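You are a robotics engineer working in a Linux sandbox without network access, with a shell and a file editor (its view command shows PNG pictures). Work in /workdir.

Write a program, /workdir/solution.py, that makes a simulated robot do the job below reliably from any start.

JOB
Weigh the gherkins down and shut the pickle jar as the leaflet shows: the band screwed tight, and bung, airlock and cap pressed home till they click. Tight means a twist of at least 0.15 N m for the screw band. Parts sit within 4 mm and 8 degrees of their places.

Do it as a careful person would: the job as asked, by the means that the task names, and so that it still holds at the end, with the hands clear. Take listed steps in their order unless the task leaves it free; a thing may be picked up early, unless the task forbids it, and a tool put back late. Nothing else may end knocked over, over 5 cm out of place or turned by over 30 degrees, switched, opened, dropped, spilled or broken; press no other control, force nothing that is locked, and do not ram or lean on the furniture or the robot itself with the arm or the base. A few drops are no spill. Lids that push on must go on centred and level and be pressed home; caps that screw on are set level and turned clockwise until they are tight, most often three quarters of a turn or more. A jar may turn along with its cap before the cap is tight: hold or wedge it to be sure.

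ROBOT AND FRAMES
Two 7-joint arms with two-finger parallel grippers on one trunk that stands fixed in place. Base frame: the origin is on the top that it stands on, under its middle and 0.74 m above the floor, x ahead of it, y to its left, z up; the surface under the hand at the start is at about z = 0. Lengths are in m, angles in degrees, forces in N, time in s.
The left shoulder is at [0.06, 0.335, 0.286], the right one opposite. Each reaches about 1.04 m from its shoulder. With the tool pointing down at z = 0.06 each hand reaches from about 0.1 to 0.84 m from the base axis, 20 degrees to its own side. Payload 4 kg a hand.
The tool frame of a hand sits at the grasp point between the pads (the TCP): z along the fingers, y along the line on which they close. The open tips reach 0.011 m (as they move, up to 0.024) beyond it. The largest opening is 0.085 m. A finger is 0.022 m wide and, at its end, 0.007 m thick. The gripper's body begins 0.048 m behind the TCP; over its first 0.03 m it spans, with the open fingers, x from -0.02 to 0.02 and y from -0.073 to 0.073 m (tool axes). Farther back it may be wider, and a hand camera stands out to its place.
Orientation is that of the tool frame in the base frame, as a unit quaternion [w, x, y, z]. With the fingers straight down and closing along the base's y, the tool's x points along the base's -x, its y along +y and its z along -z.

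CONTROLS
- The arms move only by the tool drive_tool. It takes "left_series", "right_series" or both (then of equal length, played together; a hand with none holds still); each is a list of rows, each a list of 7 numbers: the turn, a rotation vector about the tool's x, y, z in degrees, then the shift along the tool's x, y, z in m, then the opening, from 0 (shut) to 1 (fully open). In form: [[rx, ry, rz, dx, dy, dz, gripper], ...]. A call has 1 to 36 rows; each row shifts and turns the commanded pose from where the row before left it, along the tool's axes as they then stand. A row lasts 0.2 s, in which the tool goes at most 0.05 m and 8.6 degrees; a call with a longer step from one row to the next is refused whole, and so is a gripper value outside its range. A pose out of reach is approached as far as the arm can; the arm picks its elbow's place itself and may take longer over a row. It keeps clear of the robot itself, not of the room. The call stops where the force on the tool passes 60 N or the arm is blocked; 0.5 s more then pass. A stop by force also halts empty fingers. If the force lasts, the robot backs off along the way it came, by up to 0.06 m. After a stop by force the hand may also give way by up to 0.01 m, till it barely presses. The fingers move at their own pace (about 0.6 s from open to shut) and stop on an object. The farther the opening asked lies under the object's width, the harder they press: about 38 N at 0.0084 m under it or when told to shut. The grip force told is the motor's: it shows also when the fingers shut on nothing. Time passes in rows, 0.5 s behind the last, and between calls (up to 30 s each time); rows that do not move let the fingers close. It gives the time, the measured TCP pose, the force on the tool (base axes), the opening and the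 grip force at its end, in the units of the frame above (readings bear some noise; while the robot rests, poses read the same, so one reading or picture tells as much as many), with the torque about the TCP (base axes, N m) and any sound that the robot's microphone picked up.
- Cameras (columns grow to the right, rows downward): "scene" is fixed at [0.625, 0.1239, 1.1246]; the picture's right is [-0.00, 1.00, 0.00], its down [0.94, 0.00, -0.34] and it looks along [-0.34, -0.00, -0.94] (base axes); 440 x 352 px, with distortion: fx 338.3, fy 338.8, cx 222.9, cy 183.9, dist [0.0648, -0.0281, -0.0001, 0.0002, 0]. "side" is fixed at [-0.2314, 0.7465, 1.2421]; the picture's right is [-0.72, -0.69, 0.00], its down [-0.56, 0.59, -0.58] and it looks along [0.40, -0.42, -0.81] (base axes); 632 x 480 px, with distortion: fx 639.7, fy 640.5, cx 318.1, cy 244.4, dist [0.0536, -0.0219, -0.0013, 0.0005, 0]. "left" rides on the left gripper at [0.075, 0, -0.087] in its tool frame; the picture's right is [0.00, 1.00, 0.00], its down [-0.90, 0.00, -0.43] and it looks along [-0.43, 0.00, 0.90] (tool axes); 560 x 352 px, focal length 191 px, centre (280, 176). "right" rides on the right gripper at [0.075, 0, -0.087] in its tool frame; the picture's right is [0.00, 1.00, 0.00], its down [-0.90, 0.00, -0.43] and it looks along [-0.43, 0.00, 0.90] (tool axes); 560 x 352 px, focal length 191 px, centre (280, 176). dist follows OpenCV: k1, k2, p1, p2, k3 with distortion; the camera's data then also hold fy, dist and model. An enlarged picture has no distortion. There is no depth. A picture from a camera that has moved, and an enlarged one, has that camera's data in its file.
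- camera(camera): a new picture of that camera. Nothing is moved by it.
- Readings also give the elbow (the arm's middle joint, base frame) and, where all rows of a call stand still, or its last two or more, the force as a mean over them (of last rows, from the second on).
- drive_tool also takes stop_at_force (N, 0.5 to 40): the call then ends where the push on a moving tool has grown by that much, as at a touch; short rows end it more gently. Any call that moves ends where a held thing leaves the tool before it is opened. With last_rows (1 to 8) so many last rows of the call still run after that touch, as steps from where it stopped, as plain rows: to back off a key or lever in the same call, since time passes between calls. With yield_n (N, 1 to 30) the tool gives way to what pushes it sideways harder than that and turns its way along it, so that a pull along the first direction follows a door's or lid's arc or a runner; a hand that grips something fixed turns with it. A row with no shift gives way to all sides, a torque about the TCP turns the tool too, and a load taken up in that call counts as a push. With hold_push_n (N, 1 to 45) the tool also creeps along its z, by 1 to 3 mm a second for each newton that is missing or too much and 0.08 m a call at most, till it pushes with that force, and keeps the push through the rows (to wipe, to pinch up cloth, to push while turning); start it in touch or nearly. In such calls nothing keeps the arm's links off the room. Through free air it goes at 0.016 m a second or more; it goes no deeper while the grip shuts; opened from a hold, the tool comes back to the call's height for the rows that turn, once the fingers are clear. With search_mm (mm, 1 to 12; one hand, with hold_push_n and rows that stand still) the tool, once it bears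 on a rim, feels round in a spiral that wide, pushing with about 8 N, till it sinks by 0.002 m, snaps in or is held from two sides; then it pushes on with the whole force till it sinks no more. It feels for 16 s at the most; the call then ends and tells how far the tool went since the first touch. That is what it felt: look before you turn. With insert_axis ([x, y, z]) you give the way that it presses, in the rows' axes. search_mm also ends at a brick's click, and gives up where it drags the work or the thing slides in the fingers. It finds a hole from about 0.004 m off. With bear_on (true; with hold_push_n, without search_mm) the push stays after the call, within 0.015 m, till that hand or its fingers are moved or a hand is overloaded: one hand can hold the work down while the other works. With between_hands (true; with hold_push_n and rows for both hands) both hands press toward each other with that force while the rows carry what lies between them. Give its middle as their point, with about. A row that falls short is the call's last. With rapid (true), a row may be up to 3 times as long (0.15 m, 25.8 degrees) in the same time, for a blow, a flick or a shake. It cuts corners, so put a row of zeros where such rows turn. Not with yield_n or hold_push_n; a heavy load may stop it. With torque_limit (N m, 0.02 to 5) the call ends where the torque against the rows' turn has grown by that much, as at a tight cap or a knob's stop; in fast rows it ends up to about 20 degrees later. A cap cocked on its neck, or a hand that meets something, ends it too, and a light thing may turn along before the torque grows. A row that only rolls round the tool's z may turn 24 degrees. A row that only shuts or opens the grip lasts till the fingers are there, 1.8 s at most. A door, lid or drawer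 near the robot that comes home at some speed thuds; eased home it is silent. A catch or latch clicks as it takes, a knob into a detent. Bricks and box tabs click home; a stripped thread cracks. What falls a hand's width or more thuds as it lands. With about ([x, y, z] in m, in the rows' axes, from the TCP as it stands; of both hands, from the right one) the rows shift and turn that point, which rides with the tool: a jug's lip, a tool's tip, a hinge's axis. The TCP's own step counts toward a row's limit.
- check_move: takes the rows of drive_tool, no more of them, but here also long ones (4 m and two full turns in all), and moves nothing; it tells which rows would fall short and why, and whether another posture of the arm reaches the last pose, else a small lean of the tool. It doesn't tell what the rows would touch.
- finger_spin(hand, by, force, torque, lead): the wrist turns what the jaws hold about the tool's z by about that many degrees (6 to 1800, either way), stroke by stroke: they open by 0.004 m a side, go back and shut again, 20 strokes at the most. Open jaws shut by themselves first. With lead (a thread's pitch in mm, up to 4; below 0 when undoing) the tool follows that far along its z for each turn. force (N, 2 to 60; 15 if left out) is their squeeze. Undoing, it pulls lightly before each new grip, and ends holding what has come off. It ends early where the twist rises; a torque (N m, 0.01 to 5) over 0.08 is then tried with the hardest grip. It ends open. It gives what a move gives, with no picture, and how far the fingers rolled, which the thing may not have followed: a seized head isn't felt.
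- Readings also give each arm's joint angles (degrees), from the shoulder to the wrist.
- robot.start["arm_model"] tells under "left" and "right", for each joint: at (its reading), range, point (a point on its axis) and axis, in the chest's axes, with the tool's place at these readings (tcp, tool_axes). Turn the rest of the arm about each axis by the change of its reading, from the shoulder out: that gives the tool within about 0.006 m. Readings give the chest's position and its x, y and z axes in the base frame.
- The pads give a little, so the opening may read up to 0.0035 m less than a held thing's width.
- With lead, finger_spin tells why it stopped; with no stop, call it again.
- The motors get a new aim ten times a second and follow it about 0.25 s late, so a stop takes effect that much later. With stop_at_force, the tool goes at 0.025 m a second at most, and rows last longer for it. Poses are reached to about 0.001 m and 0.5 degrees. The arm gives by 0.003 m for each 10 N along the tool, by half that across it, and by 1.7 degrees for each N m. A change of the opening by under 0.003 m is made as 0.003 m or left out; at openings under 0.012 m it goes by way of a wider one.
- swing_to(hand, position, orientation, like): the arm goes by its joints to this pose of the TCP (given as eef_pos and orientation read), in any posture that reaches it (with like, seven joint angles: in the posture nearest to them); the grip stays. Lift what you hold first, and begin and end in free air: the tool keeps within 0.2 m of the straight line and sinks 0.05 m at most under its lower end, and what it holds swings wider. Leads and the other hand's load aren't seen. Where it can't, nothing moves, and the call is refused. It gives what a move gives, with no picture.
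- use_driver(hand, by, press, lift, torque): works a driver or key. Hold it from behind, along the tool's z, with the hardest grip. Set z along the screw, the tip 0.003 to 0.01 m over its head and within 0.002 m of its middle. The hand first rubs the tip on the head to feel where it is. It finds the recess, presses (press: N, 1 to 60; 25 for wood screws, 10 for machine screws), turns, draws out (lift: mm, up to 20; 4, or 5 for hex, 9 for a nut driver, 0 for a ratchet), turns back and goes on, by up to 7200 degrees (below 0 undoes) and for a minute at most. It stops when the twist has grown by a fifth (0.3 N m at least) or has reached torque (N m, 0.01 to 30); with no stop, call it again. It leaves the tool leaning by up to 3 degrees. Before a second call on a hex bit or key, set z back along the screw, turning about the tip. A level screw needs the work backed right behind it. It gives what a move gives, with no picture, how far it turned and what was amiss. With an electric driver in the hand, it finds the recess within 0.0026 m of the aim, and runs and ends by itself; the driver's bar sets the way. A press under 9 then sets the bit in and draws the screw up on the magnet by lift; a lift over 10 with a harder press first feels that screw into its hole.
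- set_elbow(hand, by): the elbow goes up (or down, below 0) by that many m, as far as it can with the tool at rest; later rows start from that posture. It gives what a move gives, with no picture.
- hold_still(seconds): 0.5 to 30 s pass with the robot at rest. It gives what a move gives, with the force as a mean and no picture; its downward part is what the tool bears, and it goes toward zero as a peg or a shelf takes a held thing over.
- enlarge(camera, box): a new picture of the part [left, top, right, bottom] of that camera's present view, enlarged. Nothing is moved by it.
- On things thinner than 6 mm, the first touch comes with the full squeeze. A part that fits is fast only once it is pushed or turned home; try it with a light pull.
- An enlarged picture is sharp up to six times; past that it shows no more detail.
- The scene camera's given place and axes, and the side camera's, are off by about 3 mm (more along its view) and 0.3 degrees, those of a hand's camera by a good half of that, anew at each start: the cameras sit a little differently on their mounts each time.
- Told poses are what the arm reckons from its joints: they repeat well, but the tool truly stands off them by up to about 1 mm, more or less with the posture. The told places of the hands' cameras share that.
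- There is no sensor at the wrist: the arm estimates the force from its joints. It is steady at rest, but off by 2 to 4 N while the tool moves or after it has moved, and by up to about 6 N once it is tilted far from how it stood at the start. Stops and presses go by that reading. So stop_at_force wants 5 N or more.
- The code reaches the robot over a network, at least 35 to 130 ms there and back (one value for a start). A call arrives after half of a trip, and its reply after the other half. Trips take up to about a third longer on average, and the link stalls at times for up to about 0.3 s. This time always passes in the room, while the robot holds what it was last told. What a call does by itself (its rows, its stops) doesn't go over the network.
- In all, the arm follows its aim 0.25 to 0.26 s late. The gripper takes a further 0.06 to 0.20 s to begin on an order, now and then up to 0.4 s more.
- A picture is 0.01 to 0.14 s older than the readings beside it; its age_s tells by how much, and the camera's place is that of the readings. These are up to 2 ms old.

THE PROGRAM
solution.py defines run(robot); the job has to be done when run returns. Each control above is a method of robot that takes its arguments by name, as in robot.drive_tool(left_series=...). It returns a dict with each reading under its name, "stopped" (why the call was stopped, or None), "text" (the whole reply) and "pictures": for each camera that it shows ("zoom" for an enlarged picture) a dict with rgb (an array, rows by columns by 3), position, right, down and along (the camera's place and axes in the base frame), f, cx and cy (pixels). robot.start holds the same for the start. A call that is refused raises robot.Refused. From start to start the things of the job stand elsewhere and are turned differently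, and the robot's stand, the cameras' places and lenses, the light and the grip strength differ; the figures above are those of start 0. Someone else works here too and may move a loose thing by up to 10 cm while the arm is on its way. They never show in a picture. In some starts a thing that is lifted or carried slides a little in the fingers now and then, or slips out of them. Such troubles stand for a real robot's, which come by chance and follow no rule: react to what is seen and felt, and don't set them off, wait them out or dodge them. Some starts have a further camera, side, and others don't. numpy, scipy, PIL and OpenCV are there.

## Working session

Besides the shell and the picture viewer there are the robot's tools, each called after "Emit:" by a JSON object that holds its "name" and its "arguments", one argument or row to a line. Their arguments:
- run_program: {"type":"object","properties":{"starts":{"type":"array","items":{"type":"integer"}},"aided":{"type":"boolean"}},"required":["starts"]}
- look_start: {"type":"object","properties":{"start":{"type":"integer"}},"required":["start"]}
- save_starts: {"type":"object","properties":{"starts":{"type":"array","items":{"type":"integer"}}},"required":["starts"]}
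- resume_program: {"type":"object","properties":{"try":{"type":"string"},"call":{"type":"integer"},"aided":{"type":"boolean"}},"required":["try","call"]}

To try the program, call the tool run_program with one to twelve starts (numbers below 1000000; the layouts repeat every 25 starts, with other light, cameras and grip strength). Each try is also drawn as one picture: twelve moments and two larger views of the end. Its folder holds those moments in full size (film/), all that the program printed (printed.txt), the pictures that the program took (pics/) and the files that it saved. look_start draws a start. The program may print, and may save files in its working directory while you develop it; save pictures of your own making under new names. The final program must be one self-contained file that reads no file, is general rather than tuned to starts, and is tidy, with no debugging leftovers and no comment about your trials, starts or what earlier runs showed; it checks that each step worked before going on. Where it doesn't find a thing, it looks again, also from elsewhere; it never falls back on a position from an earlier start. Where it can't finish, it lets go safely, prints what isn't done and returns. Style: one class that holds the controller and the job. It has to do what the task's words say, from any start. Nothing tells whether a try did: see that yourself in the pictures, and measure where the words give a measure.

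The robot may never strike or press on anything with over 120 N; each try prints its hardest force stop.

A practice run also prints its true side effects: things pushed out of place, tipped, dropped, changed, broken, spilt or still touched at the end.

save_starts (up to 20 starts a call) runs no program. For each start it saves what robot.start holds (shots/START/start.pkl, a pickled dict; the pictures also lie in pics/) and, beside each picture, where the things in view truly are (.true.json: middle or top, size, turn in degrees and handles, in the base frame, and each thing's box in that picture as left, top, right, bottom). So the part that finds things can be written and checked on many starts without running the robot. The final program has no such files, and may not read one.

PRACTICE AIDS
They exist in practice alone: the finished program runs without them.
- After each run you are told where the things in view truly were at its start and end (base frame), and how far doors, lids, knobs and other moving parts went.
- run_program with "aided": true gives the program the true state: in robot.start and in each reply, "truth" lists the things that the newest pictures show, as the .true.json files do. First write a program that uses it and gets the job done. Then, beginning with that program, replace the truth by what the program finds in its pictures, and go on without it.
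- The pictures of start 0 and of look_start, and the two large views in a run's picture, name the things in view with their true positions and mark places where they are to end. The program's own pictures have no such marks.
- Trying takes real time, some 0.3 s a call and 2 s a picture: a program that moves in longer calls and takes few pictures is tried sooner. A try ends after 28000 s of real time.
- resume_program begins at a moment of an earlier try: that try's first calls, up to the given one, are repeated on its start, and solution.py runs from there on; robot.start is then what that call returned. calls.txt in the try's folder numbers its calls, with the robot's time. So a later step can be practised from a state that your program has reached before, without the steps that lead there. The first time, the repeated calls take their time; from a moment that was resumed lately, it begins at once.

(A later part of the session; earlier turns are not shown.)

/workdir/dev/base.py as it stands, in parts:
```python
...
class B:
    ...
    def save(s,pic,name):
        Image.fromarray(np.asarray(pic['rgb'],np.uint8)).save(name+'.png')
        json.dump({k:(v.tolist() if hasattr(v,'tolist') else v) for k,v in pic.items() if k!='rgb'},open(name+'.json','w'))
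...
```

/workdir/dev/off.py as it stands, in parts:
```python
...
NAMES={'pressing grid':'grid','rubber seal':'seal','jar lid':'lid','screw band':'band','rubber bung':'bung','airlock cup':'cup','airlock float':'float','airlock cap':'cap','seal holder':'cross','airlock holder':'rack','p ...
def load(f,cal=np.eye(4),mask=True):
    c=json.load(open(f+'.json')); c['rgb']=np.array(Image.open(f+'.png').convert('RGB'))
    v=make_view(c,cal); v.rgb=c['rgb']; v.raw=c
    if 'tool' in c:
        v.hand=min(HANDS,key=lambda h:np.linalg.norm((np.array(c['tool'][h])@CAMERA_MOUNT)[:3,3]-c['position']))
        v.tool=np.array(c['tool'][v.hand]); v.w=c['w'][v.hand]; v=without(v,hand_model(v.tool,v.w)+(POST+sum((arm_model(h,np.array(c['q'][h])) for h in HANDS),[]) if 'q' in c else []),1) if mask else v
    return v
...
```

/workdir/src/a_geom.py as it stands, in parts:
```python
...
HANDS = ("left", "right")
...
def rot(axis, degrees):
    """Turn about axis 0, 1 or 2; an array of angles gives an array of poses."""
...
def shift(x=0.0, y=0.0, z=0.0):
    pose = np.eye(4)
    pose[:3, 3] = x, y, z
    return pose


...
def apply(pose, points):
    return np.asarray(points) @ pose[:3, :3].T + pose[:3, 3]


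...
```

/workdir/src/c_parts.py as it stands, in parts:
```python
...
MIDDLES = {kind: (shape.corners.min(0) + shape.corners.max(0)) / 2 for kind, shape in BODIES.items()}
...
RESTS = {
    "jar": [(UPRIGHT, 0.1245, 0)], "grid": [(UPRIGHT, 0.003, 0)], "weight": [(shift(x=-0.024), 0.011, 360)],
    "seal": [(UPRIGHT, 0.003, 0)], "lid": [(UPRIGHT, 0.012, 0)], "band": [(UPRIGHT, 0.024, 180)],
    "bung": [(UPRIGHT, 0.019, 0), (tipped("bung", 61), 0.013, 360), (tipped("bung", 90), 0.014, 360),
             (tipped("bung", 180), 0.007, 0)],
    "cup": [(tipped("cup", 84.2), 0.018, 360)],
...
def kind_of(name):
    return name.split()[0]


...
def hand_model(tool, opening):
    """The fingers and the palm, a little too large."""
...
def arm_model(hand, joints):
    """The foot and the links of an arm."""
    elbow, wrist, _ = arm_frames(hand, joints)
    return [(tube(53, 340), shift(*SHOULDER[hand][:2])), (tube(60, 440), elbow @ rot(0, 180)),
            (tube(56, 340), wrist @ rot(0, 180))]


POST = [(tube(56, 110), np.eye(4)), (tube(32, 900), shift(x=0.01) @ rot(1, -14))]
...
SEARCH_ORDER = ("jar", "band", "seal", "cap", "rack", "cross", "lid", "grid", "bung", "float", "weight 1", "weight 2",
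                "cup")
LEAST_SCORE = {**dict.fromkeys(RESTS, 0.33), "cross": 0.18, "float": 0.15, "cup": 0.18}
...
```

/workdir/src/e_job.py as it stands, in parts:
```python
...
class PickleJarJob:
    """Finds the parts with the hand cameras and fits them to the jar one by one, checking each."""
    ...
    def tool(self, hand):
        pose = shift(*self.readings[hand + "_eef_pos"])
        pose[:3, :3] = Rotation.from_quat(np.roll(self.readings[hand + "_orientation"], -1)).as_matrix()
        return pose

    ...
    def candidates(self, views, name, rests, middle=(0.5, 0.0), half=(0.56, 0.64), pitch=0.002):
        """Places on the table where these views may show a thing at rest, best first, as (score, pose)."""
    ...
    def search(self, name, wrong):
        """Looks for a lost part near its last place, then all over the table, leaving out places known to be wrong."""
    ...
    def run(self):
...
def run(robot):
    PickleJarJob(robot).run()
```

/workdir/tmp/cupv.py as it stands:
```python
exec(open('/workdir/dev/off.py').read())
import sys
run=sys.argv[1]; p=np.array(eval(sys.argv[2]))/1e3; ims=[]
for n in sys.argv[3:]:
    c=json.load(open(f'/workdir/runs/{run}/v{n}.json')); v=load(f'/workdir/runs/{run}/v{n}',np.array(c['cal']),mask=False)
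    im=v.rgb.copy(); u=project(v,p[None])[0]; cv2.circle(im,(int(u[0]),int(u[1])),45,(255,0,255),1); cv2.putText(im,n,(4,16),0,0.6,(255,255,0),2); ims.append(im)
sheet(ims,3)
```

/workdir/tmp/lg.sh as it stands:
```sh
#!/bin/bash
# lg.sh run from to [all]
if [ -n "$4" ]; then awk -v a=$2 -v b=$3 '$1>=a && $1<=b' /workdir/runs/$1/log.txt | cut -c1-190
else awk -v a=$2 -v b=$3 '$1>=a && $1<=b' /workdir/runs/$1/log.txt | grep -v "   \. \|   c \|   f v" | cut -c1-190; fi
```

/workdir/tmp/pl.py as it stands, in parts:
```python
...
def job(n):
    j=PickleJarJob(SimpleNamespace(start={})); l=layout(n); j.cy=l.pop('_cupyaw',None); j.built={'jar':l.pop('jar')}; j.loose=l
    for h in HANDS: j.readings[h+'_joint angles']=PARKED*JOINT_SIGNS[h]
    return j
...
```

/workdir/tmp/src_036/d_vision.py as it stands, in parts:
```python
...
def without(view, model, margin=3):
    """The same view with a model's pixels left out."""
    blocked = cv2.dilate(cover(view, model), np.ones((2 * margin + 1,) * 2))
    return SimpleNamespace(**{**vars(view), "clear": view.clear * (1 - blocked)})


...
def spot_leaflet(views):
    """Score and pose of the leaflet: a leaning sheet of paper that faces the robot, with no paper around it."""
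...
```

View /workdir/tmp/m.png

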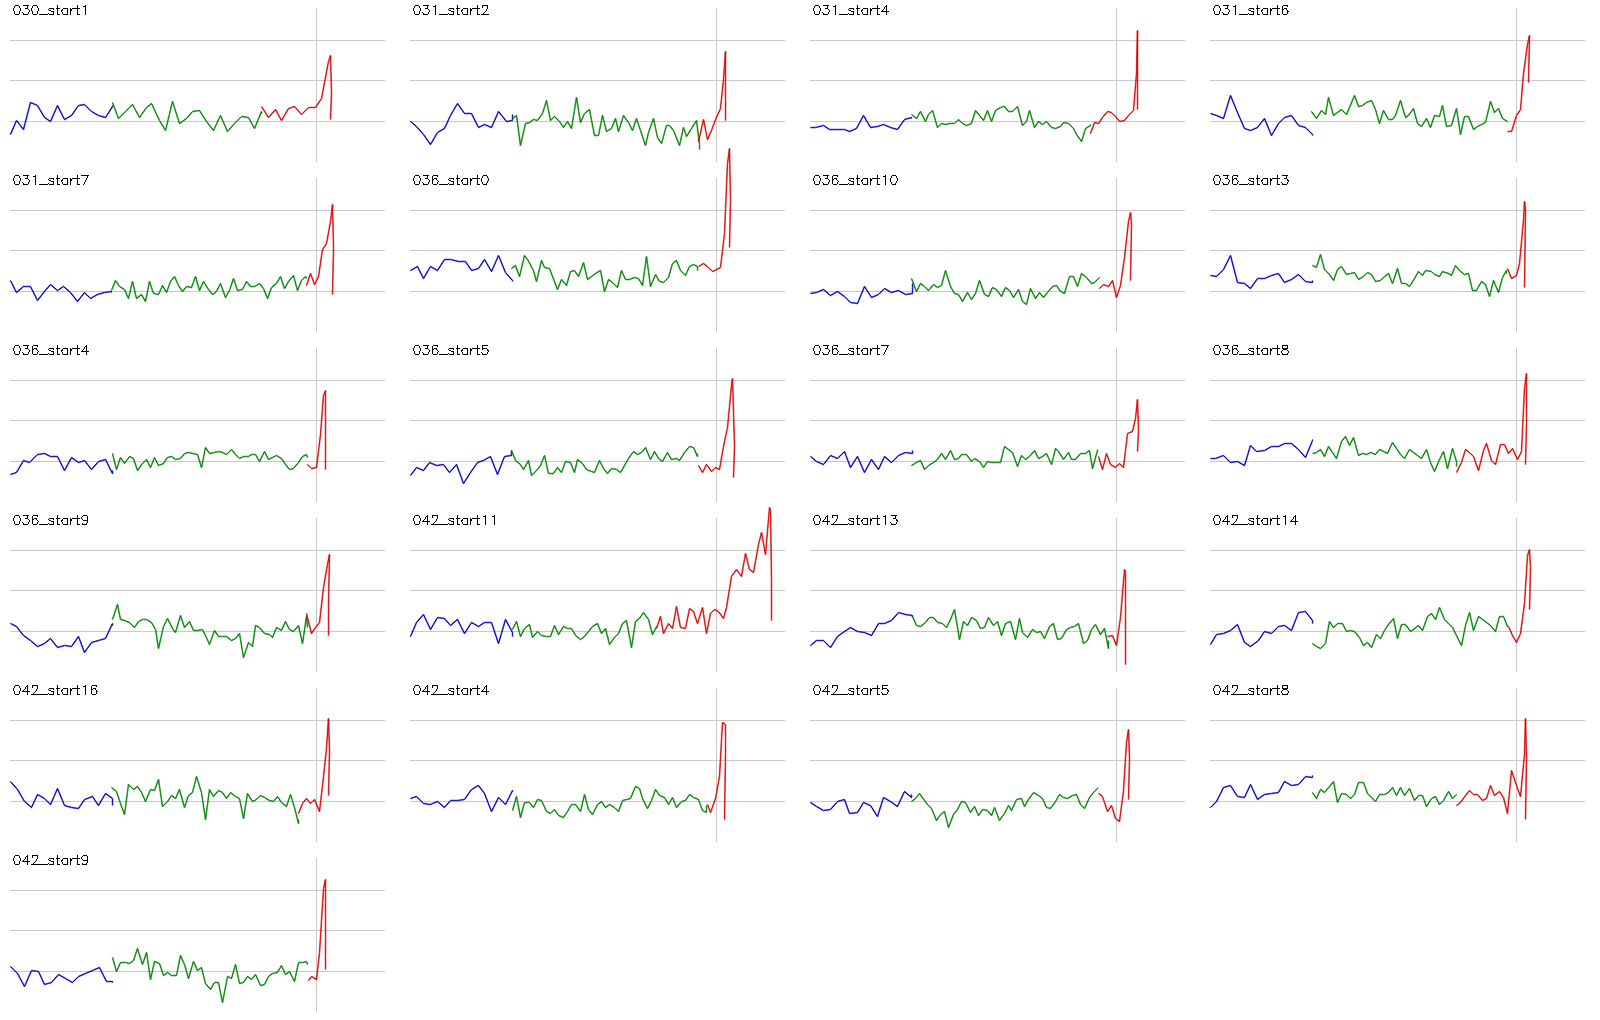

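```bash
cd /workdir; cat tmp/wt.py; python3 tmp/wt.py 036_start{0,3,4,5,7,8,9,10} 042_start{4,5,8,9,11,13,14,15,16}; tmp/lg.sh 042_start5 64 92 a | grep -v "   c " | cut -c1-150;  tmp/lg.sh 042_start12 118 128 a | grep -v "   c " | cut -c1-150; grep -n '"weight": \[' -A1 tmp/src_036/c_parts.py
```

```text
exec(open('/workdir/dev/off.py').read())
import sys,re
for r in sys.argv[1:]:
    fs=sorted(glob.glob(f'/workdir/runs/{r}/v*.json'),key=lambda f:int(re.findall(r'v(\d+)',f)[-1])); last=None; print('==',r)
    for f in fs:
        c=json.load(open(f)); T=c['truth'] or []
        jar=[t for t in T if 'pickle jar' in t['name']]; g=[t for t in T if 'grid' in t['name'] and t['centre'][2]>.1]
        if not jar or not g or 'lid' in c['built']: continue
        J=np.linalg.inv(shift(*jar[0]['centre'][:2])@rot(2,jar[0]['yaw']))
        s=' '.join('%s(%.0f,%.0f,%.0f y%.0f)'%(t['name'][-4:],*(apply(J,t['centre'])*1e3),wrap(t['yaw']-jar[0]['yaw'],180)*('weight' in t['name'])) for t in g+[t for t in T if 'weight' in t['name'] and .1<t['centre'][2]<.16])
        if s!=last: print(os.path.basename(f)[:-5],s)
        last=s
== 036_start0
v62 grid(116,26,234 y0)
v65 grid(0,0,218 y0)
v79 grid(0,0,144 y0)
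v110 grid(1,0,144 y0) ight(-27,2,146 y1)
v144 grid(-2,0,144 y0) ight(28,1,146 y1) ight(-30,1,146 y0)
== 036_start3
v60 grid(32,-111,238 y0)
v63 grid(1,0,218 y0)
v75 grid(0,0,144 y0)
v109 grid(2,0,144 y0) ight(-27,1,146 y0)
v140 grid(-2,0,144 y0) ight(-30,0,146 y-1) ight(27,2,146 y2)
== 036_start4
v60 grid(32,-111,239 y0)
v63 grid(1,0,217 y0)
v77 grid(1,0,144 y0)
v111 grid(-2,0,144 y0) ight(28,0,146 y0)
v145 grid(2,0,144 y0) ight(-26,1,146 y1) ight(30,0,146 y1)
== 036_start5
v42 grid(114,25,233 y-0)
v45 grid(0,0,218 y-0)
v56 grid(0,1,144 y-0)
v85 grid(0,1,144 y-0) ight(-27,1,146 y0)
v117 grid(-2,1,144 y-0) ight(28,2,146 y1) ight(-29,1,146 y0)
== 036_start7
v61 grid(104,56,233 y-0)
v64 grid(0,1,218 y-0)
v78 grid(0,1,144 y-0)
v112 grid(0,1,144 y-0) ight(-28,1,146 y-1)
v193 grid(-3,1,144 y-0) ight(28,0,146 y-2) ight(-30,1,146 y-1)
== 036_start8
v61 grid(-92,64,244 y-0)
v64 grid(1,0,218 y-0)
v78 grid(1,1,144 y-0)
v109 grid(-1,1,144 y-0) ight(27,1,146 y-1)
v157 grid(2,1,144 y-0) ight(-27,2,146 y0) ight(30,1,146 y-1)
== 036_start9
v60 grid(34,-110,241 y0)
v63 grid(1,0,218 y0)
v77 grid(1,0,144 y0)
v111 grid(2,0,144 y0) ight(-26,1,146 y-1)
v143 grid(-2,0,144 y0) ight(29,0,146 y-2) ight(-30,1,146 y-2)
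== 036_start10
v41 grid(-25,-118,233 y-0)
v44 grid(0,-1,217 y-0)
v58 grid(0,0,144 y-0)
v112 grid(3,0,144 y-0) ight(-28,1,146 y1)
v145 grid(-1,0,144 y-0) ight(-30,1,146 y0) ight(26,0,146 y0)
== 042_start4
v60 grid(32,-110,239 y0)
v63 grid(0,0,217 y0)
v77 grid(1,0,144 y0)
v111 grid(-1,-1,144 y0) ight(28,2,146 y1)
v143 grid(-1,-1,144 y0) ight(-27,0,146 y1) ight(28,2,146 y1)
== 042_start5
v42 grid(114,24,234 y-0)
v45 grid(0,0,218 y-0)
v59 grid(0,0,144 y-0)
v125 grid(0,0,144 y-0) ight(-27,1,146 y0)
v191 grid(0,0,144 y-0) ight(28,-1,146 y0) ight(-27,1,146 y0)
== 042_start8
v61 grid(-106,38,243 y0)
v64 grid(1,1,217 y0)
v78 grid(-1,-1,144 y0)
v111 grid(-1,-1,144 y0) ight(27,0,146 y2)
v143 grid(-0,-1,144 y0) ight(-28,-2,146 y2) ight(27,0,146 y2)
== 042_start9
v60 grid(35,-110,239 y0)
v63 grid(1,0,218 y0)
v77 grid(1,0,144 y0)
v110 grid(1,0,144 y0) ight(-26,2,146 y-1)
v143 grid(-1,0,144 y0) ight(27,0,146 y-1) ight(-28,2,146 y-1)
== 042_start11
v60 grid(115,28,235 y-0)
v63 grid(0,0,218 y-0)
v77 grid(1,1,144 y-0)
v110 grid(0,0,144 y-0) ight(28,0,146 y0)
v144 grid(0,0,144 y-0) ight(-27,1,146 y1) ight(28,0,146 y0)
== 042_start13
v60 grid(118,25,234 y-0)
v63 grid(0,0,218 y-0)
v75 grid(0,1,144 y-0)
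v105 grid(0,1,144 y-0) ight(-27,1,146 y-1)
v165 grid(-2,1,144 y-0) ight(-29,2,146 y-1) ight(28,1,146 y-1)
== 042_start14
v61 grid(116,28,235 y-0)
v64 grid(0,0,218 y-0)
v78 grid(0,0,144 y-0)
v112 grid(-2,0,144 y-0) ight(27,2,146 y1)
v146 grid(2,0,144 y-0) ight(-29,0,146 y0) ight(30,2,146 y1)
== 042_start15
v60 grid(113,27,234 y0)
v63 grid(-1,1,218 y0)
v77 grid(0,0,144 y0)
v111 grid(0,0,144 y0) ight(27,1,146 y0)
v145 grid(0,0,144 y0) ight(-28,1,146 y0) ight(27,1,146 y0)
v194 grid(0,0,144 y0) ight(-27,1,146 y0) ight(28,1,146 y0)
== 042_start16
v42 grid(-25,-119,235 y-0)
v45 grid(0,0,218 y-0)
v59 grid(0,0,144 y-0)
v89 grid(0,1,144 y-0) ight(-28,-1,146 y1)
v123 grid(-1,1,144 y-0) ight(-29,-1,146 y1) ight(27,1,146 y1)
  64        f v64 [4.0, 4.0, 0.5, 0.3, 0.3, 7.0] su 0.79 [-1.8 -3.1  0.  -0.  -0.1  0.1]
  64    = measure left weight 1 -> True (364.1,405.9,0.1 y-173 t0.1)T(494,386,16 f0 y-6 t0) T(338,403,16 f0 y-173 t0)
  64    = plan weight 1 -> (9.193,left,11) 
  65       . drive l (341.6,405.8,124.9 y97 t179.8) F [-3.1 -1.6  0.1] w23.7/0  Mz0.05
  66       . swing l (339.6,403.1,125.0 y97 t179.8) F [-1.8 -1.7  0.2] w23.7/0  [ 14  15   1 130   0  35 -82]
  67        . drive l (340.2,403.0,80.7 y97 t179.6) F [-1.4 -3.6  1.4] w23.7/0  Mz0.01
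  68         . drive l (340.3,402.3,49.9 y97 t179.7) F [-1.  -0.8  0.3] w23.7/0  Mz0.06
  68     = feel left -> 0.0007617 
  69        . drive l (340.6,402.2,50.0 y97 t179.7) F [-0.6 -0.9  0.5] w9.9/35  Mz0.04
  69    = close_on left -> True 
  70       . drive l (340.0,402.5,80.6 y97 t179.7) F [-1.4 -1.8 -1.7] w9.9/35  Mz-0.06
  72        f v72 [1.0, 0.4, 0.4, 0.4, 0.6, 0.7] su 0.84 [-0.2 -0.4  0.   0.1 -0.  -0.1]
  72        f v72 [5.0, 0.4, 5.0, 0.6, 8.0, 1.0] su 0.80 [-0.1 -0.3  1.   0.4 -0.9  0.3]
  72    = measure_hold -> None weight 1(363.6,405.9,30.3 y-173 t0.3)T(494,386,16 f0 y-6 t0) T(337,403,46 f30 y-173 t0)
  72   = pick weight 1 -> True 
  72   { lower weight 1
  73    SLIP swing_to the weight 1 slipped out of the hand ['(351.8,383.2,87.7 y92 t179.6)', '(227.7,-335.2,516.5 y-7 t159.9)']
  73   { recover weight 1
  73    { search weight 1 .
  74        . drive l (351.0,383.4,88.0 y92 t179.6) F [-0.6 -2.   0.1] w85.3/0  Mz0.04
  75        . swing l (357.3,374.0,248.4 y30 t179.9) F [-1.7 -1.5 -1.4] w85.3/0  [ 11   3  -2 115   0  62 -22]
  78    = search weight 1 -> None (363.8,390.9,0.0 y-173 t0.0)
  78   = recover weight 1 -> False 
  78   { pick weight 1
  78    = plan weight 1 -> (9.742,left,11) 
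  79       . drive l (357.4,374.1,248.1 y30 t179.9) F [-1.6 -1.6 -1.3] w85.3/0  Mz0.04
  80       . swing l (339.5,388.3,125.2 y97 t179.9) F [-0.7 -1.9 -1.6] w85.3/0  [ 11  15   2 130  -1  35 -84]
  82        f v82 [4.0, 4.0, 0.5, 0.3, 0.3, 7.0] su 0.85 [ 1.4  3.4 -0.  -0.  -0.2 -4. ]
  82        f v82 [4.0, 4.0, 0.5, 0.3, 0.3, 7.0] su 0.85 [-0.  -0.5 -0.1 -0.  -0.2  1.9]
  82        f v82 [4.0, 4.0, 0.5, 0.3, 0.3, 7.0] su 0.16 [ 0.8  0.8 -0.  -0.   0.   2.7]
  82    = measure left weight 1 -> True (365.4,392.5,0.0 y-177 t0.2)T(494,386,16 f0 y-6 t0) T(339,391,16 f0 y-177 t0)
  82    = plan weight 1 -> (9.252,left,11) 
  83       . drive l (339.7,388.3,125.3 y97 t179.9) F [-0.5 -2.  -1.3] w23.7/0  Mz0.06
  84       . swing l (340.6,391.6,125.7 y93 t179.8) F [ 1.4 -2.6 -0.9] w23.7/0  [ 12  15   1 130   0  35 -80]
  85        . drive l (341.8,391.0,78.8 y93 t179.6) F [ 0.1 -1.  -0.4] w23.7/0  Mz0.11
  86         . drive l (341.9,390.6,51.0 y93 t179.5) F [-0.5 -1.1 -0.7] w23.7/0  Mz0.15
  86     = feel left -> 0.001175 
  87        . drive l (342.0,390.7,50.8 y93 t179.6) F [-0.2 -0.7 -0.7] w9.9/34  Mz0.09
  87    = close_on left -> True 
  88    SLIP drive_tool the weight 1 slipped out of the hand ['(342.4,390.6,81.2 y93 t179.6)', '(227.6,-335.0,516.5 y-7 t159.9)']
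  88   { recover weight 1
  88    { search weight 1 .
  89        . drive l (342.3,390.5,81.0 y93 t179.6) F [-1.7 -1.6 -0.4] w84.8/0  Mz0.02
  90        . swing l (348.5,381.7,247.6 y30 t179.7) F [ 0.8 -0.7 -1.6] w85.3/0  [ 12   2  -2 116   0  62 -20]
 118        . drive l (596.7,271.5,80.3 y-58 t179.9) F [1.7 1.  0.2] w24.1/0  Mz0.00
 119         . drive l (597.0,271.3,50.2 y-58 t179.9) F [-0.6  0.5  1. ] w24.1/0  Mz-0.04
 119     = feel left -> 0.0005574 
 120        . drive l (597.1,271.0,49.5 y-58 t179.7) F [ 0.2 -1.1  0. ] w9.9/38  Mz-0.12
 120    = close_on left -> True 
 121       . drive l (597.0,271.7,80.5 y-58 t179.7) F [ 0.8 -0.1 -2.2] w9.9/38  Mz-0.26
 123        f v123 [1.0, 0.4, 0.4, 0.4, 0.6, 0.7] su 0.74 [ 0.2 -0.1  0.1  0.  -0.2 -0.2]
 123        f v123 [5.0, 0.4, 5.0, 0.6, 8.0, 1.0] su 0.76 [ 0.3 -0.1  1.2  0.1 -1.2  0.1]
 123    = measure_hold -> None weight 2(576.9,259.4,30.4 y32 t0.4)T(341,-72,146 f130 y93 t0) T(600,273,47 f31 y32 t0)
 123   = pick weight 2 -> True 
 123   { lower weight 2
 124       . swing l (391.0,3.0,217.8 y-178 t179.5) F [ 1.   0.  -1.7] w9.9/38  [-44  26  -1  90   0  64 134]
 126        f v126 [3.0, 3.0, 0.5, 0.0, 0.0, 0.0] su 0.76 [ 0.3 -0.3  0.3  0.   0.   0. ]
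 126    = sight -> True (340.8,-100.8,0.0 y0 t0.0)T(340,-100,88 f0 y-90 t0)
 127       . swing l (392.4,9.0,278.6 y-178 t179.5) F [ 1.5  1.1 -2.9] w9.9/37  [-43  23  -1  83   0  74 134]
 128    SLIP swing_to the weight 2 slipped out of the hand ['(376.0,-53.5,266.4 y-178 t179.5)', '(227.9,-334.9,516.9 y-45 t160.3)']
 128   { recover weight 2
55:    "jar": [(UPRIGHT, 0.1245, 0)], "grid": [(UPRIGHT, 0.003, 0)], "weight": [(shift(x=-0.024), 0.011, 360)],
56-    "seal": [(UPRIGHT, 0.003, 0)], "lid": [(UPRIGHT, 0.012, 0)], "band": [(UPRIGHT, 0.024, 180)],
--
100:        "weight": [(shift(0.024, 0, 0.023) @ rot(2, turn), 0.010, 0) for turn in (90, 270)]
101-        + [(shift(0.024, 0, 0.019) @ spin, 0.032, np.inf) for spin in spins(2)],
```

```bash
cd /workdir; cat > tmp/sl.py <<'E'
exec(open('/workdir/dev/off.py').read())
import re,sys,collections
n=collections.Counter()
for d in sorted(glob.glob('/workdir/runs/0[34]*_start*')):
    fs=sorted(glob.glob(d+'/v*.json'),key=lambda f:int(re.findall(r'v(\d+)',f)[-1])); last=None
    for f in fs:
        c=json.load(open(f))
        if not c.get('held'): last=None; continue
        name=c['held'][0]; tool=np.array(c['tool'][c['camera']]); est=tool@np.array(c['held'][1]); k=kind_of(name)
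        T=[t for t in c['truth'] or [] if NAMES[t['name']]==k]
        if not T: continue
        t=min(T,key=lambda t:np.linalg.norm(t['centre']-est[:3,3]))
        p=apply(np.linalg.inv(tool),t['centre'])*1e3
        if last is None or last[0]!=name:
            n[k]+=1; e=p-apply(np.array(c['held'][1]),MIDDLES[k])*1e3
            if np.linalg.norm(e)>3.5: print(d[-11:],os.path.basename(f),name,'first',e.round(1),t['tilt'])
        elif np.linalg.norm(p-last[1])>2: print(d[-11:],os.path.basename(f),name,'slid',(p-last[1]).round(1),t['tilt'])
        last=(name,p)
print(n)
E
python3 tmp/sl.py
```

```text
Traceback (most recent call last):
  File "/workdir/tmp/sl.py", line 9, in <module>
    name=c['held'][0]; tool=np.array(c['tool'][c['camera']]); est=tool@np.array(c['held'][1]); k=kind_of(name)
                                               ~^^^^^^^^^^
KeyError: 'camera'
```

```bash
cd /workdir; sed -i "s/if not c.get('held'):/if not c.get('held') or 'camera' not in c:/" tmp/sl.py; python3 tmp/sl.py
```

```text
036_start10 v370.json bung slid [ 1.3 -1.4 -0.9] 0
/036_start3 v224.json band slid [-0.9  0.6  3.7] 0
/036_start4 v406.json bung slid [ 0.5  0.3 -3.3] 1
/036_start5 v72.json weight 1 slid [ 0.6 -0.1  4. ] 0
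/036_start5 v134.json seal first [ 6.2 -0.4  0.2] 2
/036_start5 v138.json seal slid [2.3 0.5 1.4] 3
/036_start7 v95.json weight 1 slid [-0.3 -0.4  4. ] 1
/036_start8 v187.json seal first [ 5.1  0.1 -1.9] 8
/036_start8 v259.json band slid [ 1.9 -0.2  8.1] 7
/041_start0 v409.json cap slid [-0.7 -0.1 -4.2] 178
/041_start0 v516.json cap slid [ 0.7  1.  -6.3] 175
042_start11 v93.json weight 1 slid [-1.2 -0.7  2.8] 2
042_start11 v230.json band slid [1.1 0.5 4.4] 4
042_start11 v449.json bung slid [ 1.6 -0.1 -2.2] 15
042_start12 v126.json weight 2 slid [-0.5  1.   2.5] 0
042_start15 v158.json seal first [ 3.7  0.1 -1.7] 7
042_start16 v136.json seal first [6.7 0.2 4. ] 12
/042_start4 v252.json band slid [-2.6 -1.1  0.9] 3
/042_start5 v108.json weight 1 slid [-0.3 -0.3  2.7] 0
/042_start5 v212.json seal slid [4.8 0.4 3.1] 6
/042_start5 v276.json band slid [-0.   0.7  4.9] 4
Counter({'weight': 39, 'bung': 30, 'grid': 18, 'seal': 18, 'band': 18, 'lid': 16, 'cap': 16, 'float': 15, 'cup': 14})
```

```bash
cd /workdir; cat tmp/sub.py; cat tmp/pl.py | head -60; ls tmp | tr '\n' ' '; nproc
```

```text
import sys
def sub(path, old, new):
    p='/workdir/src/'+path; s=open(p).read()
    assert s.count(old)==1, (s.count(old), old[:60])
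    open(p,'w').write(s.replace(old,new))
def rep(path, start, end, new):
    p='/workdir/src/'+path; s=open(p).read()
    assert s.count(start)==1, (s.count(start), start)
    i=s.index(start); j=s.index(end,i+1)
    open(p,'w').write(s[:i]+new+s[j:])
exec(open('/workdir/dev/off.py').read()); exec(open('/workdir/src/e_job.py').read())
import pickle,sys
def layout(n):
    T={}
    for f in glob.glob(f'/workdir/shots/{n}/pics/*.true.json'):
        for t in json.load(open(f))['things']: T[(t['name'],round(t['centre'][0],2),round(t['centre'][1],2))]=t
    out={};w=0
    for t in T.values():
        k,P=true_pose(t)
        if k=='weight': w+=1;k=f'weight {w}'
        if k=='cup': P=shift(*t['centre'][:2])@rot(2,t['yaw'])@RESTS['cup'][0][0]; out['_cupyaw']=t['yaw']
        if k=='leaflet': P=shift(*t['centre'][:2])@rot(2,t['yaw'])
        out[k]=P
    return out
def job(n):
    j=PickleJarJob(SimpleNamespace(start={})); l=layout(n); j.cy=l.pop('_cupyaw',None); j.built={'jar':l.pop('jar')}; j.loose=l
    for h in HANDS: j.readings[h+'_joint angles']=PARKED*JOINT_SIGNS[h]
    return j
if __name__=='__main__':
  for n in range(20):
    j=job(n); c=j.loose.get('cup')
    print(n,len(j.loose),[k for k in SEARCH_ORDER if k not in j.loose and k!='jar'],'jar',j.built['jar'][:2,3],'cup',None if c is None else apply(c,MIDDLES['cup']),j.cy)
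a1.py a2.py a3.py ba.pkl band.png bung.png cap.png col.py cu.py cupv.py drop.py drop1.py e1.py float.png grid.png lf.py lf2.py lg.sh lid.png m.png m1.png m2.png mont.py mr.py ov.py pl.py pl2.py pl3.py rt.py seal.png sl.py sm.sh src_036 sub.py t1.py t2.py t3.py t4.py t5.py tq.pkl tq.py tumble.py weight.png wt.py x.py 2
```

```bash
cd /workdir; cat > tmp/sv.py <<'E'
exec(open('/workdir/dev/off.py').read()); exec(open('/workdir/src/e_job.py').read())
import sys,re,pickle
def survey_data(run):
    log=open(f'/workdir/runs/{run}/log.txt').read(); end=int(re.search(r'(\d+) +\{ fit_part grid',log)[1])
    ns=sorted(n for n in (int(re.findall(r'v(\d+)',f)[-1]) for f in glob.glob(f'/workdir/runs/{run}/v*.json')) if n<=end)
    views=[];T={};over=None
    for n in ns:
        c=json.load(open(f'/workdir/runs/{run}/v{n}.json'))
        for t in c['truth'] or []: T[(t['name'],round(t['centre'][0],2),round(t['centre'][1],2))]=t
        if c['camera']=='scene':
            v=load(f'/workdir/runs/{run}/v{n}',mask=False)
            over=without(v,POST+sum((arm_model(h,np.array(c['q'][h]))+hand_model(np.array(c['tool'][h]),.085) for h in HANDS),[]))
        elif c['f']<400: views.append(load(f'/workdir/runs/{run}/v{n}',np.array(c['cal'])))
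    truth={}
    for t in T.values(): truth.setdefault(NAMES[t['name']],[]).append(np.array(t['centre']))
    return over,views,truth
def ev(run):
    over,views,truth=survey_data(run)
    j=PickleJarJob(SimpleNamespace(start={})); out=[]
    for vs in ([views[:8],views] if len(views)>8 else [views]):
        j.loose,j.built={},{}
        s,j.loose['leaflet']=spot_leaflet([over,*vs]); line=f'{run[-11:]} {len(vs):2d} lf{s:.2f}'
        for name in SEARCH_ORDER:
            k=kind_of(name); found=j.candidates(vs,name,RESTS[k][:1])
            err=[min(np.hypot(*(apply(p,MIDDLES[k])-t)[:2]) for t in truth[k]) for _,p in found]
            good=max([s for (s,_),e in zip(found,err) if e<.015],default=0); bad=max([s for (s,_),e in zip(found,err) if e>.03],default=0)
            if good<LEAST_SCORE[k]*1.15 or bad>good*.7 or bad>LEAST_SCORE[k] or k=='cup': line+=f' {name}:{good:.2f}/{bad:.2f}'
            if found and found[0][0]>LEAST_SCORE[k]: (j.built if name=='jar' else j.loose)[name]=found[0][1]
        print(line,flush=True)
if __name__=='__main__':
    for r in sys.argv[1:]: ev(r)
E
time (python3 tmp/sv.py 036_start{0,3,4,5,7,8,9,10} 042_start4 > tmp/o1.txt & python3 tmp/sv.py 042_start{5,8,9,11,12,13,14,15,16} > tmp/o2.txt; wait); cat tmp/o1.txt tmp/o2.txt
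```

```text
036_start0  8 lf0.56 jar:0.13/0.10 cup:0.00/0.19
036_start0 16 lf0.63 cup:0.33/0.14
036_start3  8 lf0.56 band:0.14/0.03 cup:0.49/0.21
036_start3 16 lf0.54 cup:0.46/0.19
036_start4  8 lf0.57 band:0.00/0.02 bung:0.35/0.14 cup:0.29/0.19
036_start4 16 lf0.58 cup:0.28/0.25
036_start5  8 lf0.43 cup:0.27/0.14
036_start7  8 lf0.57 jar:0.14/0.11 cup:0.33/0.21
036_start7 16 lf0.65 cup:0.33/0.18
036_start8  8 lf0.49 jar:0.11/0.12 weight 1:0.38/0.20 weight 2:0.24/0.20 cup:0.47/0.18
036_start8 16 lf0.54 jar:0.36/0.17 cup:0.36/0.19
036_start9  8 lf0.39 band:0.23/0.02 cup:0.26/0.20
036_start9 16 lf0.44 cup:0.32/0.18
036_start10  8 lf0.52 cup:0.43/0.30
042_start4  8 lf0.57 band:0.00/0.02 bung:0.37/0.14 cup:0.29/0.19
042_start4 16 lf0.59 cup:0.27/0.25
042_start5  8 lf0.43 cup:0.28/0.14
042_start8  8 lf0.49 jar:0.11/0.11 weight 1:0.37/0.19 weight 2:0.27/0.19 cup:0.46/0.20
042_start8 16 lf0.54 jar:0.36/0.16 cup:0.35/0.20
042_start9  8 lf0.39 band:0.24/0.02 cup:0.27/0.19
042_start9 16 lf0.44 cup:0.32/0.17
042_start11  8 lf0.43 jar:0.15/0.14 cup:0.31/0.27
042_start11 16 lf0.64 cup:0.36/0.27
042_start12  8 lf0.47 jar:0.15/0.12 weight 2:0.36/0.20 cup:0.63/0.35
042_start12 16 lf0.54 cup:0.67/0.26
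042_start13  8 lf0.60 weight 2:0.00/0.12 cup:0.30/0.28
042_start13 16 lf0.60 cup:0.25/0.30
042_start14  8 lf0.47 jar:0.12/0.10 cup:0.00/0.21
042_start14 16 lf0.48 cup:0.29/0.14
042_start15  8 lf0.62 jar:0.00/0.12 bung:0.07/0.12 float:0.00/0.08 cup:0.29/0.14
042_start15 16 lf0.67 cup:0.28/0.13
042_start16  8 lf0.55 jar:0.38/0.11 cup:0.48/0.38
real	4m23.199s
user	8m35.381s
sys	0m6.809s
```

```bash
cd /workdir; grep -B4 -A3 "left the tool" runs/042_start{4,9}/log.txt | grep -v "   c \|   f v" | cut -c9-170 | head -50
```

```text
_start4/log.txt- 403       . swing l (359.3,313.2,112.5 y0 t179.8) F [ 0.3  1.4 -0.1] w42.4/0  [ -1  18  -2 129   1  33  -4]
_start4/log.txt- 404        . drive l (359.3,313.8,66.2 y-0 t179.7) F [ 1.6  0.9 -0.5] w42.4/0  Mz-0.02
_start4/log.txt- 405         . drive l (359.6,314.1,37.5 y0 t179.7) F [ 0.   0.2 -0.2] w42.4/0  Mz-0.02
_start4/log.txt- 405     = feel left -> 0.0007349 
_start4/log.txt: 406       >> drive_tool ['stopped in row 1 (left hand): the held thing left the tool; the commanded pose is now the measured one']
_start4/log.txt- 406        . drive l (359.6,314.1,38.3 y0 t179.7) F [0.1 0.8 0.5] w24.4/1 STOP Mz-0.03
_start4/log.txt- 407        . drive l (359.6,314.1,38.2 y0 t179.7) F [-0.2  0.9  0.5] w42.0/0  Mz-0.01
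_start4/log.txt- 408        . drive l (359.1,314.2,112.7 y0 t179.7) F [ 1.2 -0.2 -0.9] w42.0/0  Mz-0.12

_start9/log.txt- 389       . swing l (432.3,193.1,112.1 y-15 t175.2) F [-0.7 -3.1  0. ] w42.2/0  [-20  30   0 107   0  48  -5]
_start9/log.txt- 390        . drive l (428.0,193.9,66.6 y-15 t175.1) F [-1.5 -2.9 -2.1] w42.2/0  Mz0.17
_start9/log.txt- 391         . drive l (425.4,194.6,37.2 y-15 t174.5) F [ 0.1 -4.4  0. ] w42.2/0  Mz0.10
_start9/log.txt- 391     = feel left -> 0.0005086 
_start9/log.txt: 392       >> drive_tool ['stopped in row 1 (left hand): the held thing left the tool; the commanded pose is now the measured one']
_start9/log.txt- 392        . drive l (425.4,194.6,37.6 y-15 t174.6) F [-0.2 -4.7  0.5] w23.0/5 STOP Mz-0.06
_start9/log.txt- 392    = close_on left -> True 
_start9/log.txt- 393       . drive l (425.5,194.6,67.4 y-15 t174.6) F [-1.2 -3.8 -1.8] w23.0/5  Mz-0.18
```

```bash
cd /workdir; cat > tmp/sv2.py <<'E'
exec(open('/workdir/tmp/sv.py').read().split("if __name__")[0])
def known(run):
    log=open(f'/workdir/runs/{run}/log.txt').read(); l=re.search(r'= survey -> None (.*)',log)[1]; out={}
    for m in re.finditer(r'([a-z]+(?: \d)?)\(([-\d.]+),([-\d.]+),([-\d.]+) y(-?\d+)',l):
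        out[m[1]]=shift(float(m[2])/1e3,float(m[3])/1e3)@rot(2,float(m[5]))
    out.pop('cup',None); return out
def ev(run,show=False):
    over,views,truth=survey_data(run); j=PickleJarJob(SimpleNamespace(start={})); j.loose=known(run); k='cup'
    for vs in ([views[:8],views] if len(views)>8 else [views]):
        found=j.candidates(vs,k,RESTS[k][:1]); s=''
        for sc,p in found:
            m=apply(p,MIDDLES[k]); e=np.hypot(*(m-truth[k][0])[:2]); lf=apply(np.linalg.inv(j.loose['leaflet']),m)*1e3
            s+=f" {sc:.2f}"+(f"*OK{e*1e3:.0f}" if e<.02 else f"({m[0]*1e3:.0f},{m[1]*1e3:.0f}|{lf[0]:.0f},{lf[1]:.0f})")
        print(run[-11:],len(vs),s,flush=True)
if __name__=='__main__':
    for r in sys.argv[1:]: ev(r)
E
time (python3 tmp/sv2.py 036_start{0,3,4,5,7,8,9} > tmp/o1.txt & python3 tmp/sv2.py 036_start10 042_start{11,12,13,14,15,16} > tmp/o2.txt; wait); cat tmp/o1.txt tmp/o2.txt
```

```text
036_start0 8  0.18(662,-602|600,22) 0.17(580,-606|610,-60) 0.17(694,-604|600,54)
036_start0 16  0.33*OK3 0.14(476,-606|617,-164)
036_start3 8  0.49*OK3 0.18(342,458|-200,54) 0.16(710,290|176,-94) 0.15(282,-398|-215,-804)
036_start3 16  0.46*OK3 0.19(710,290|176,-94) 0.17(342,456|-200,52)
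036_start4 8  0.29*OK3 0.17(436,294|-176,-95) 0.16(326,-398|-298,-785)
036_start4 16  0.28*OK3 0.25(414,446|-196,57) 0.15(790,302|178,-93)
036_start5 8  0.27*OK4 0.14(8,290|-261,-631)
036_start7 8  0.33*OK1 0.20(688,-600|634,16) 0.18(534,-606|648,-138)
036_start7 16  0.33*OK1 0.18(478,-604|649,-194)
036_start8 8  0.47*OK4 0.18(200,30|-78,-472) 0.12(586,-212|177,-95)
036_start8 16  0.36*OK4 0.19(200,30|-78,-472)
036_start9 8  0.26*OK6 0.17(320,278|-177,-95) 0.16(284,-400|-249,-770)
036_start9 16  0.32*OK2 0.17(674,298|177,-94)
036_start10 8  0.43*OK3 0.30(696,58|-205,52) 0.24(698,26|-173,52)
042_start11 8  0.42*OK11 0.26(760,-116|205,48) 0.16(616,-92|178,-96) 0.15(374,144|-62,-334)
042_start11 16  0.36*OK10 0.26(760,-116|205,48) 0.15(370,128|-46,-338) 0.14(618,-90|176,-94)
042_start12 8  0.63*OK1 0.35(574,604|-700,-115) 0.32(124,616|-705,-565) 0.30(610,616|-713,-79)
042_start12 16  0.67*OK1 0.26(478,604|-699,-211) 0.25(728,106|-205,48)
042_start13 8  0.30*OK6 0.30(664,-48|182,55) 0.20(648,-76|211,41)
042_start13 16  0.30(664,-48|182,55) 0.25*OK8 0.20(648,-76|211,41)
042_start14 8  0.16(168,388|-331,-520) 0.14(720,-164|202,51)
042_start14 16  0.29*OK1 0.14(720,-164|202,51)
042_start15 8  0.29*OK3 0.14(626,206|-178,-88)
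042_start15 16  0.28*OK6 0.13(624,-148|176,-90)
042_start16 8  0.48*OK2 0.38(548,604|-655,-117) 0.29(102,612|-663,-562) 0.29(586,616|-667,-79)
real	0m28.044s
user	0m52.756s
sys	0m1.036s
```

```bash
cd /workdir; python3 - <<'E'
exec(open('/workdir/tmp/pl.py').read().split("if __name__")[0])
P=[]
for n in range(20):
    j=job(n)
    for k,p in j.loose.items():
        if k!='leaflet': P.append((*apply(p,MIDDLES[kind_of(k)])[:2],n,k))
A=np.array([p[:2] for p in P]); print(A.min(0),A.max(0))
for i in np.argsort(-np.abs(A[:,1]))[:6]: print(P[i])
for i in np.argsort(-A[:,0])[:4]: print(P[i])
E
python3 tmp/cupv.py 042_start12 "(574,604,18)" 5 10 14; cp tmp/m.png tmp/m1.png;  python3 tmp/cupv.py 036_start7 "(688,-600,18)" 5 22 26; python3 -c "
from PIL import Image
a,b=Image.open('/workdir/tmp/m1.png'),Image.open('/workdir/tmp/m.png'); M=Image.new('RGB',(a.width,a.height*2)); M.paste(a,(0,0)); M.paste(b,(0,a.height)); M.save('/workdir/tmp/m.png')"
```

```text
[ 0.03 -0.52] [0.94 0.56]
(np.float64(0.222), np.float64(0.556), 19, 'cap')
(np.float64(0.412), np.float64(-0.523), 16, 'band')
(np.float64(0.192), np.float64(0.508), 13, 'float')
(np.float64(0.312), np.float64(0.506), 1, 'grid')
(np.float64(0.2870994521895368), np.float64(0.5040104528463268), 0, 'weight 2')
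(np.float64(0.392), np.float64(0.485), 0, 'cup')
(np.float64(0.944), np.float64(0.049), 4, 'band')
(np.float64(0.884), np.float64(0.219), 6, 'band')
(np.float64(0.875), np.float64(0.228), 3, 'band')
(np.float64(0.841), np.float64(0.243), 9, 'band')
```

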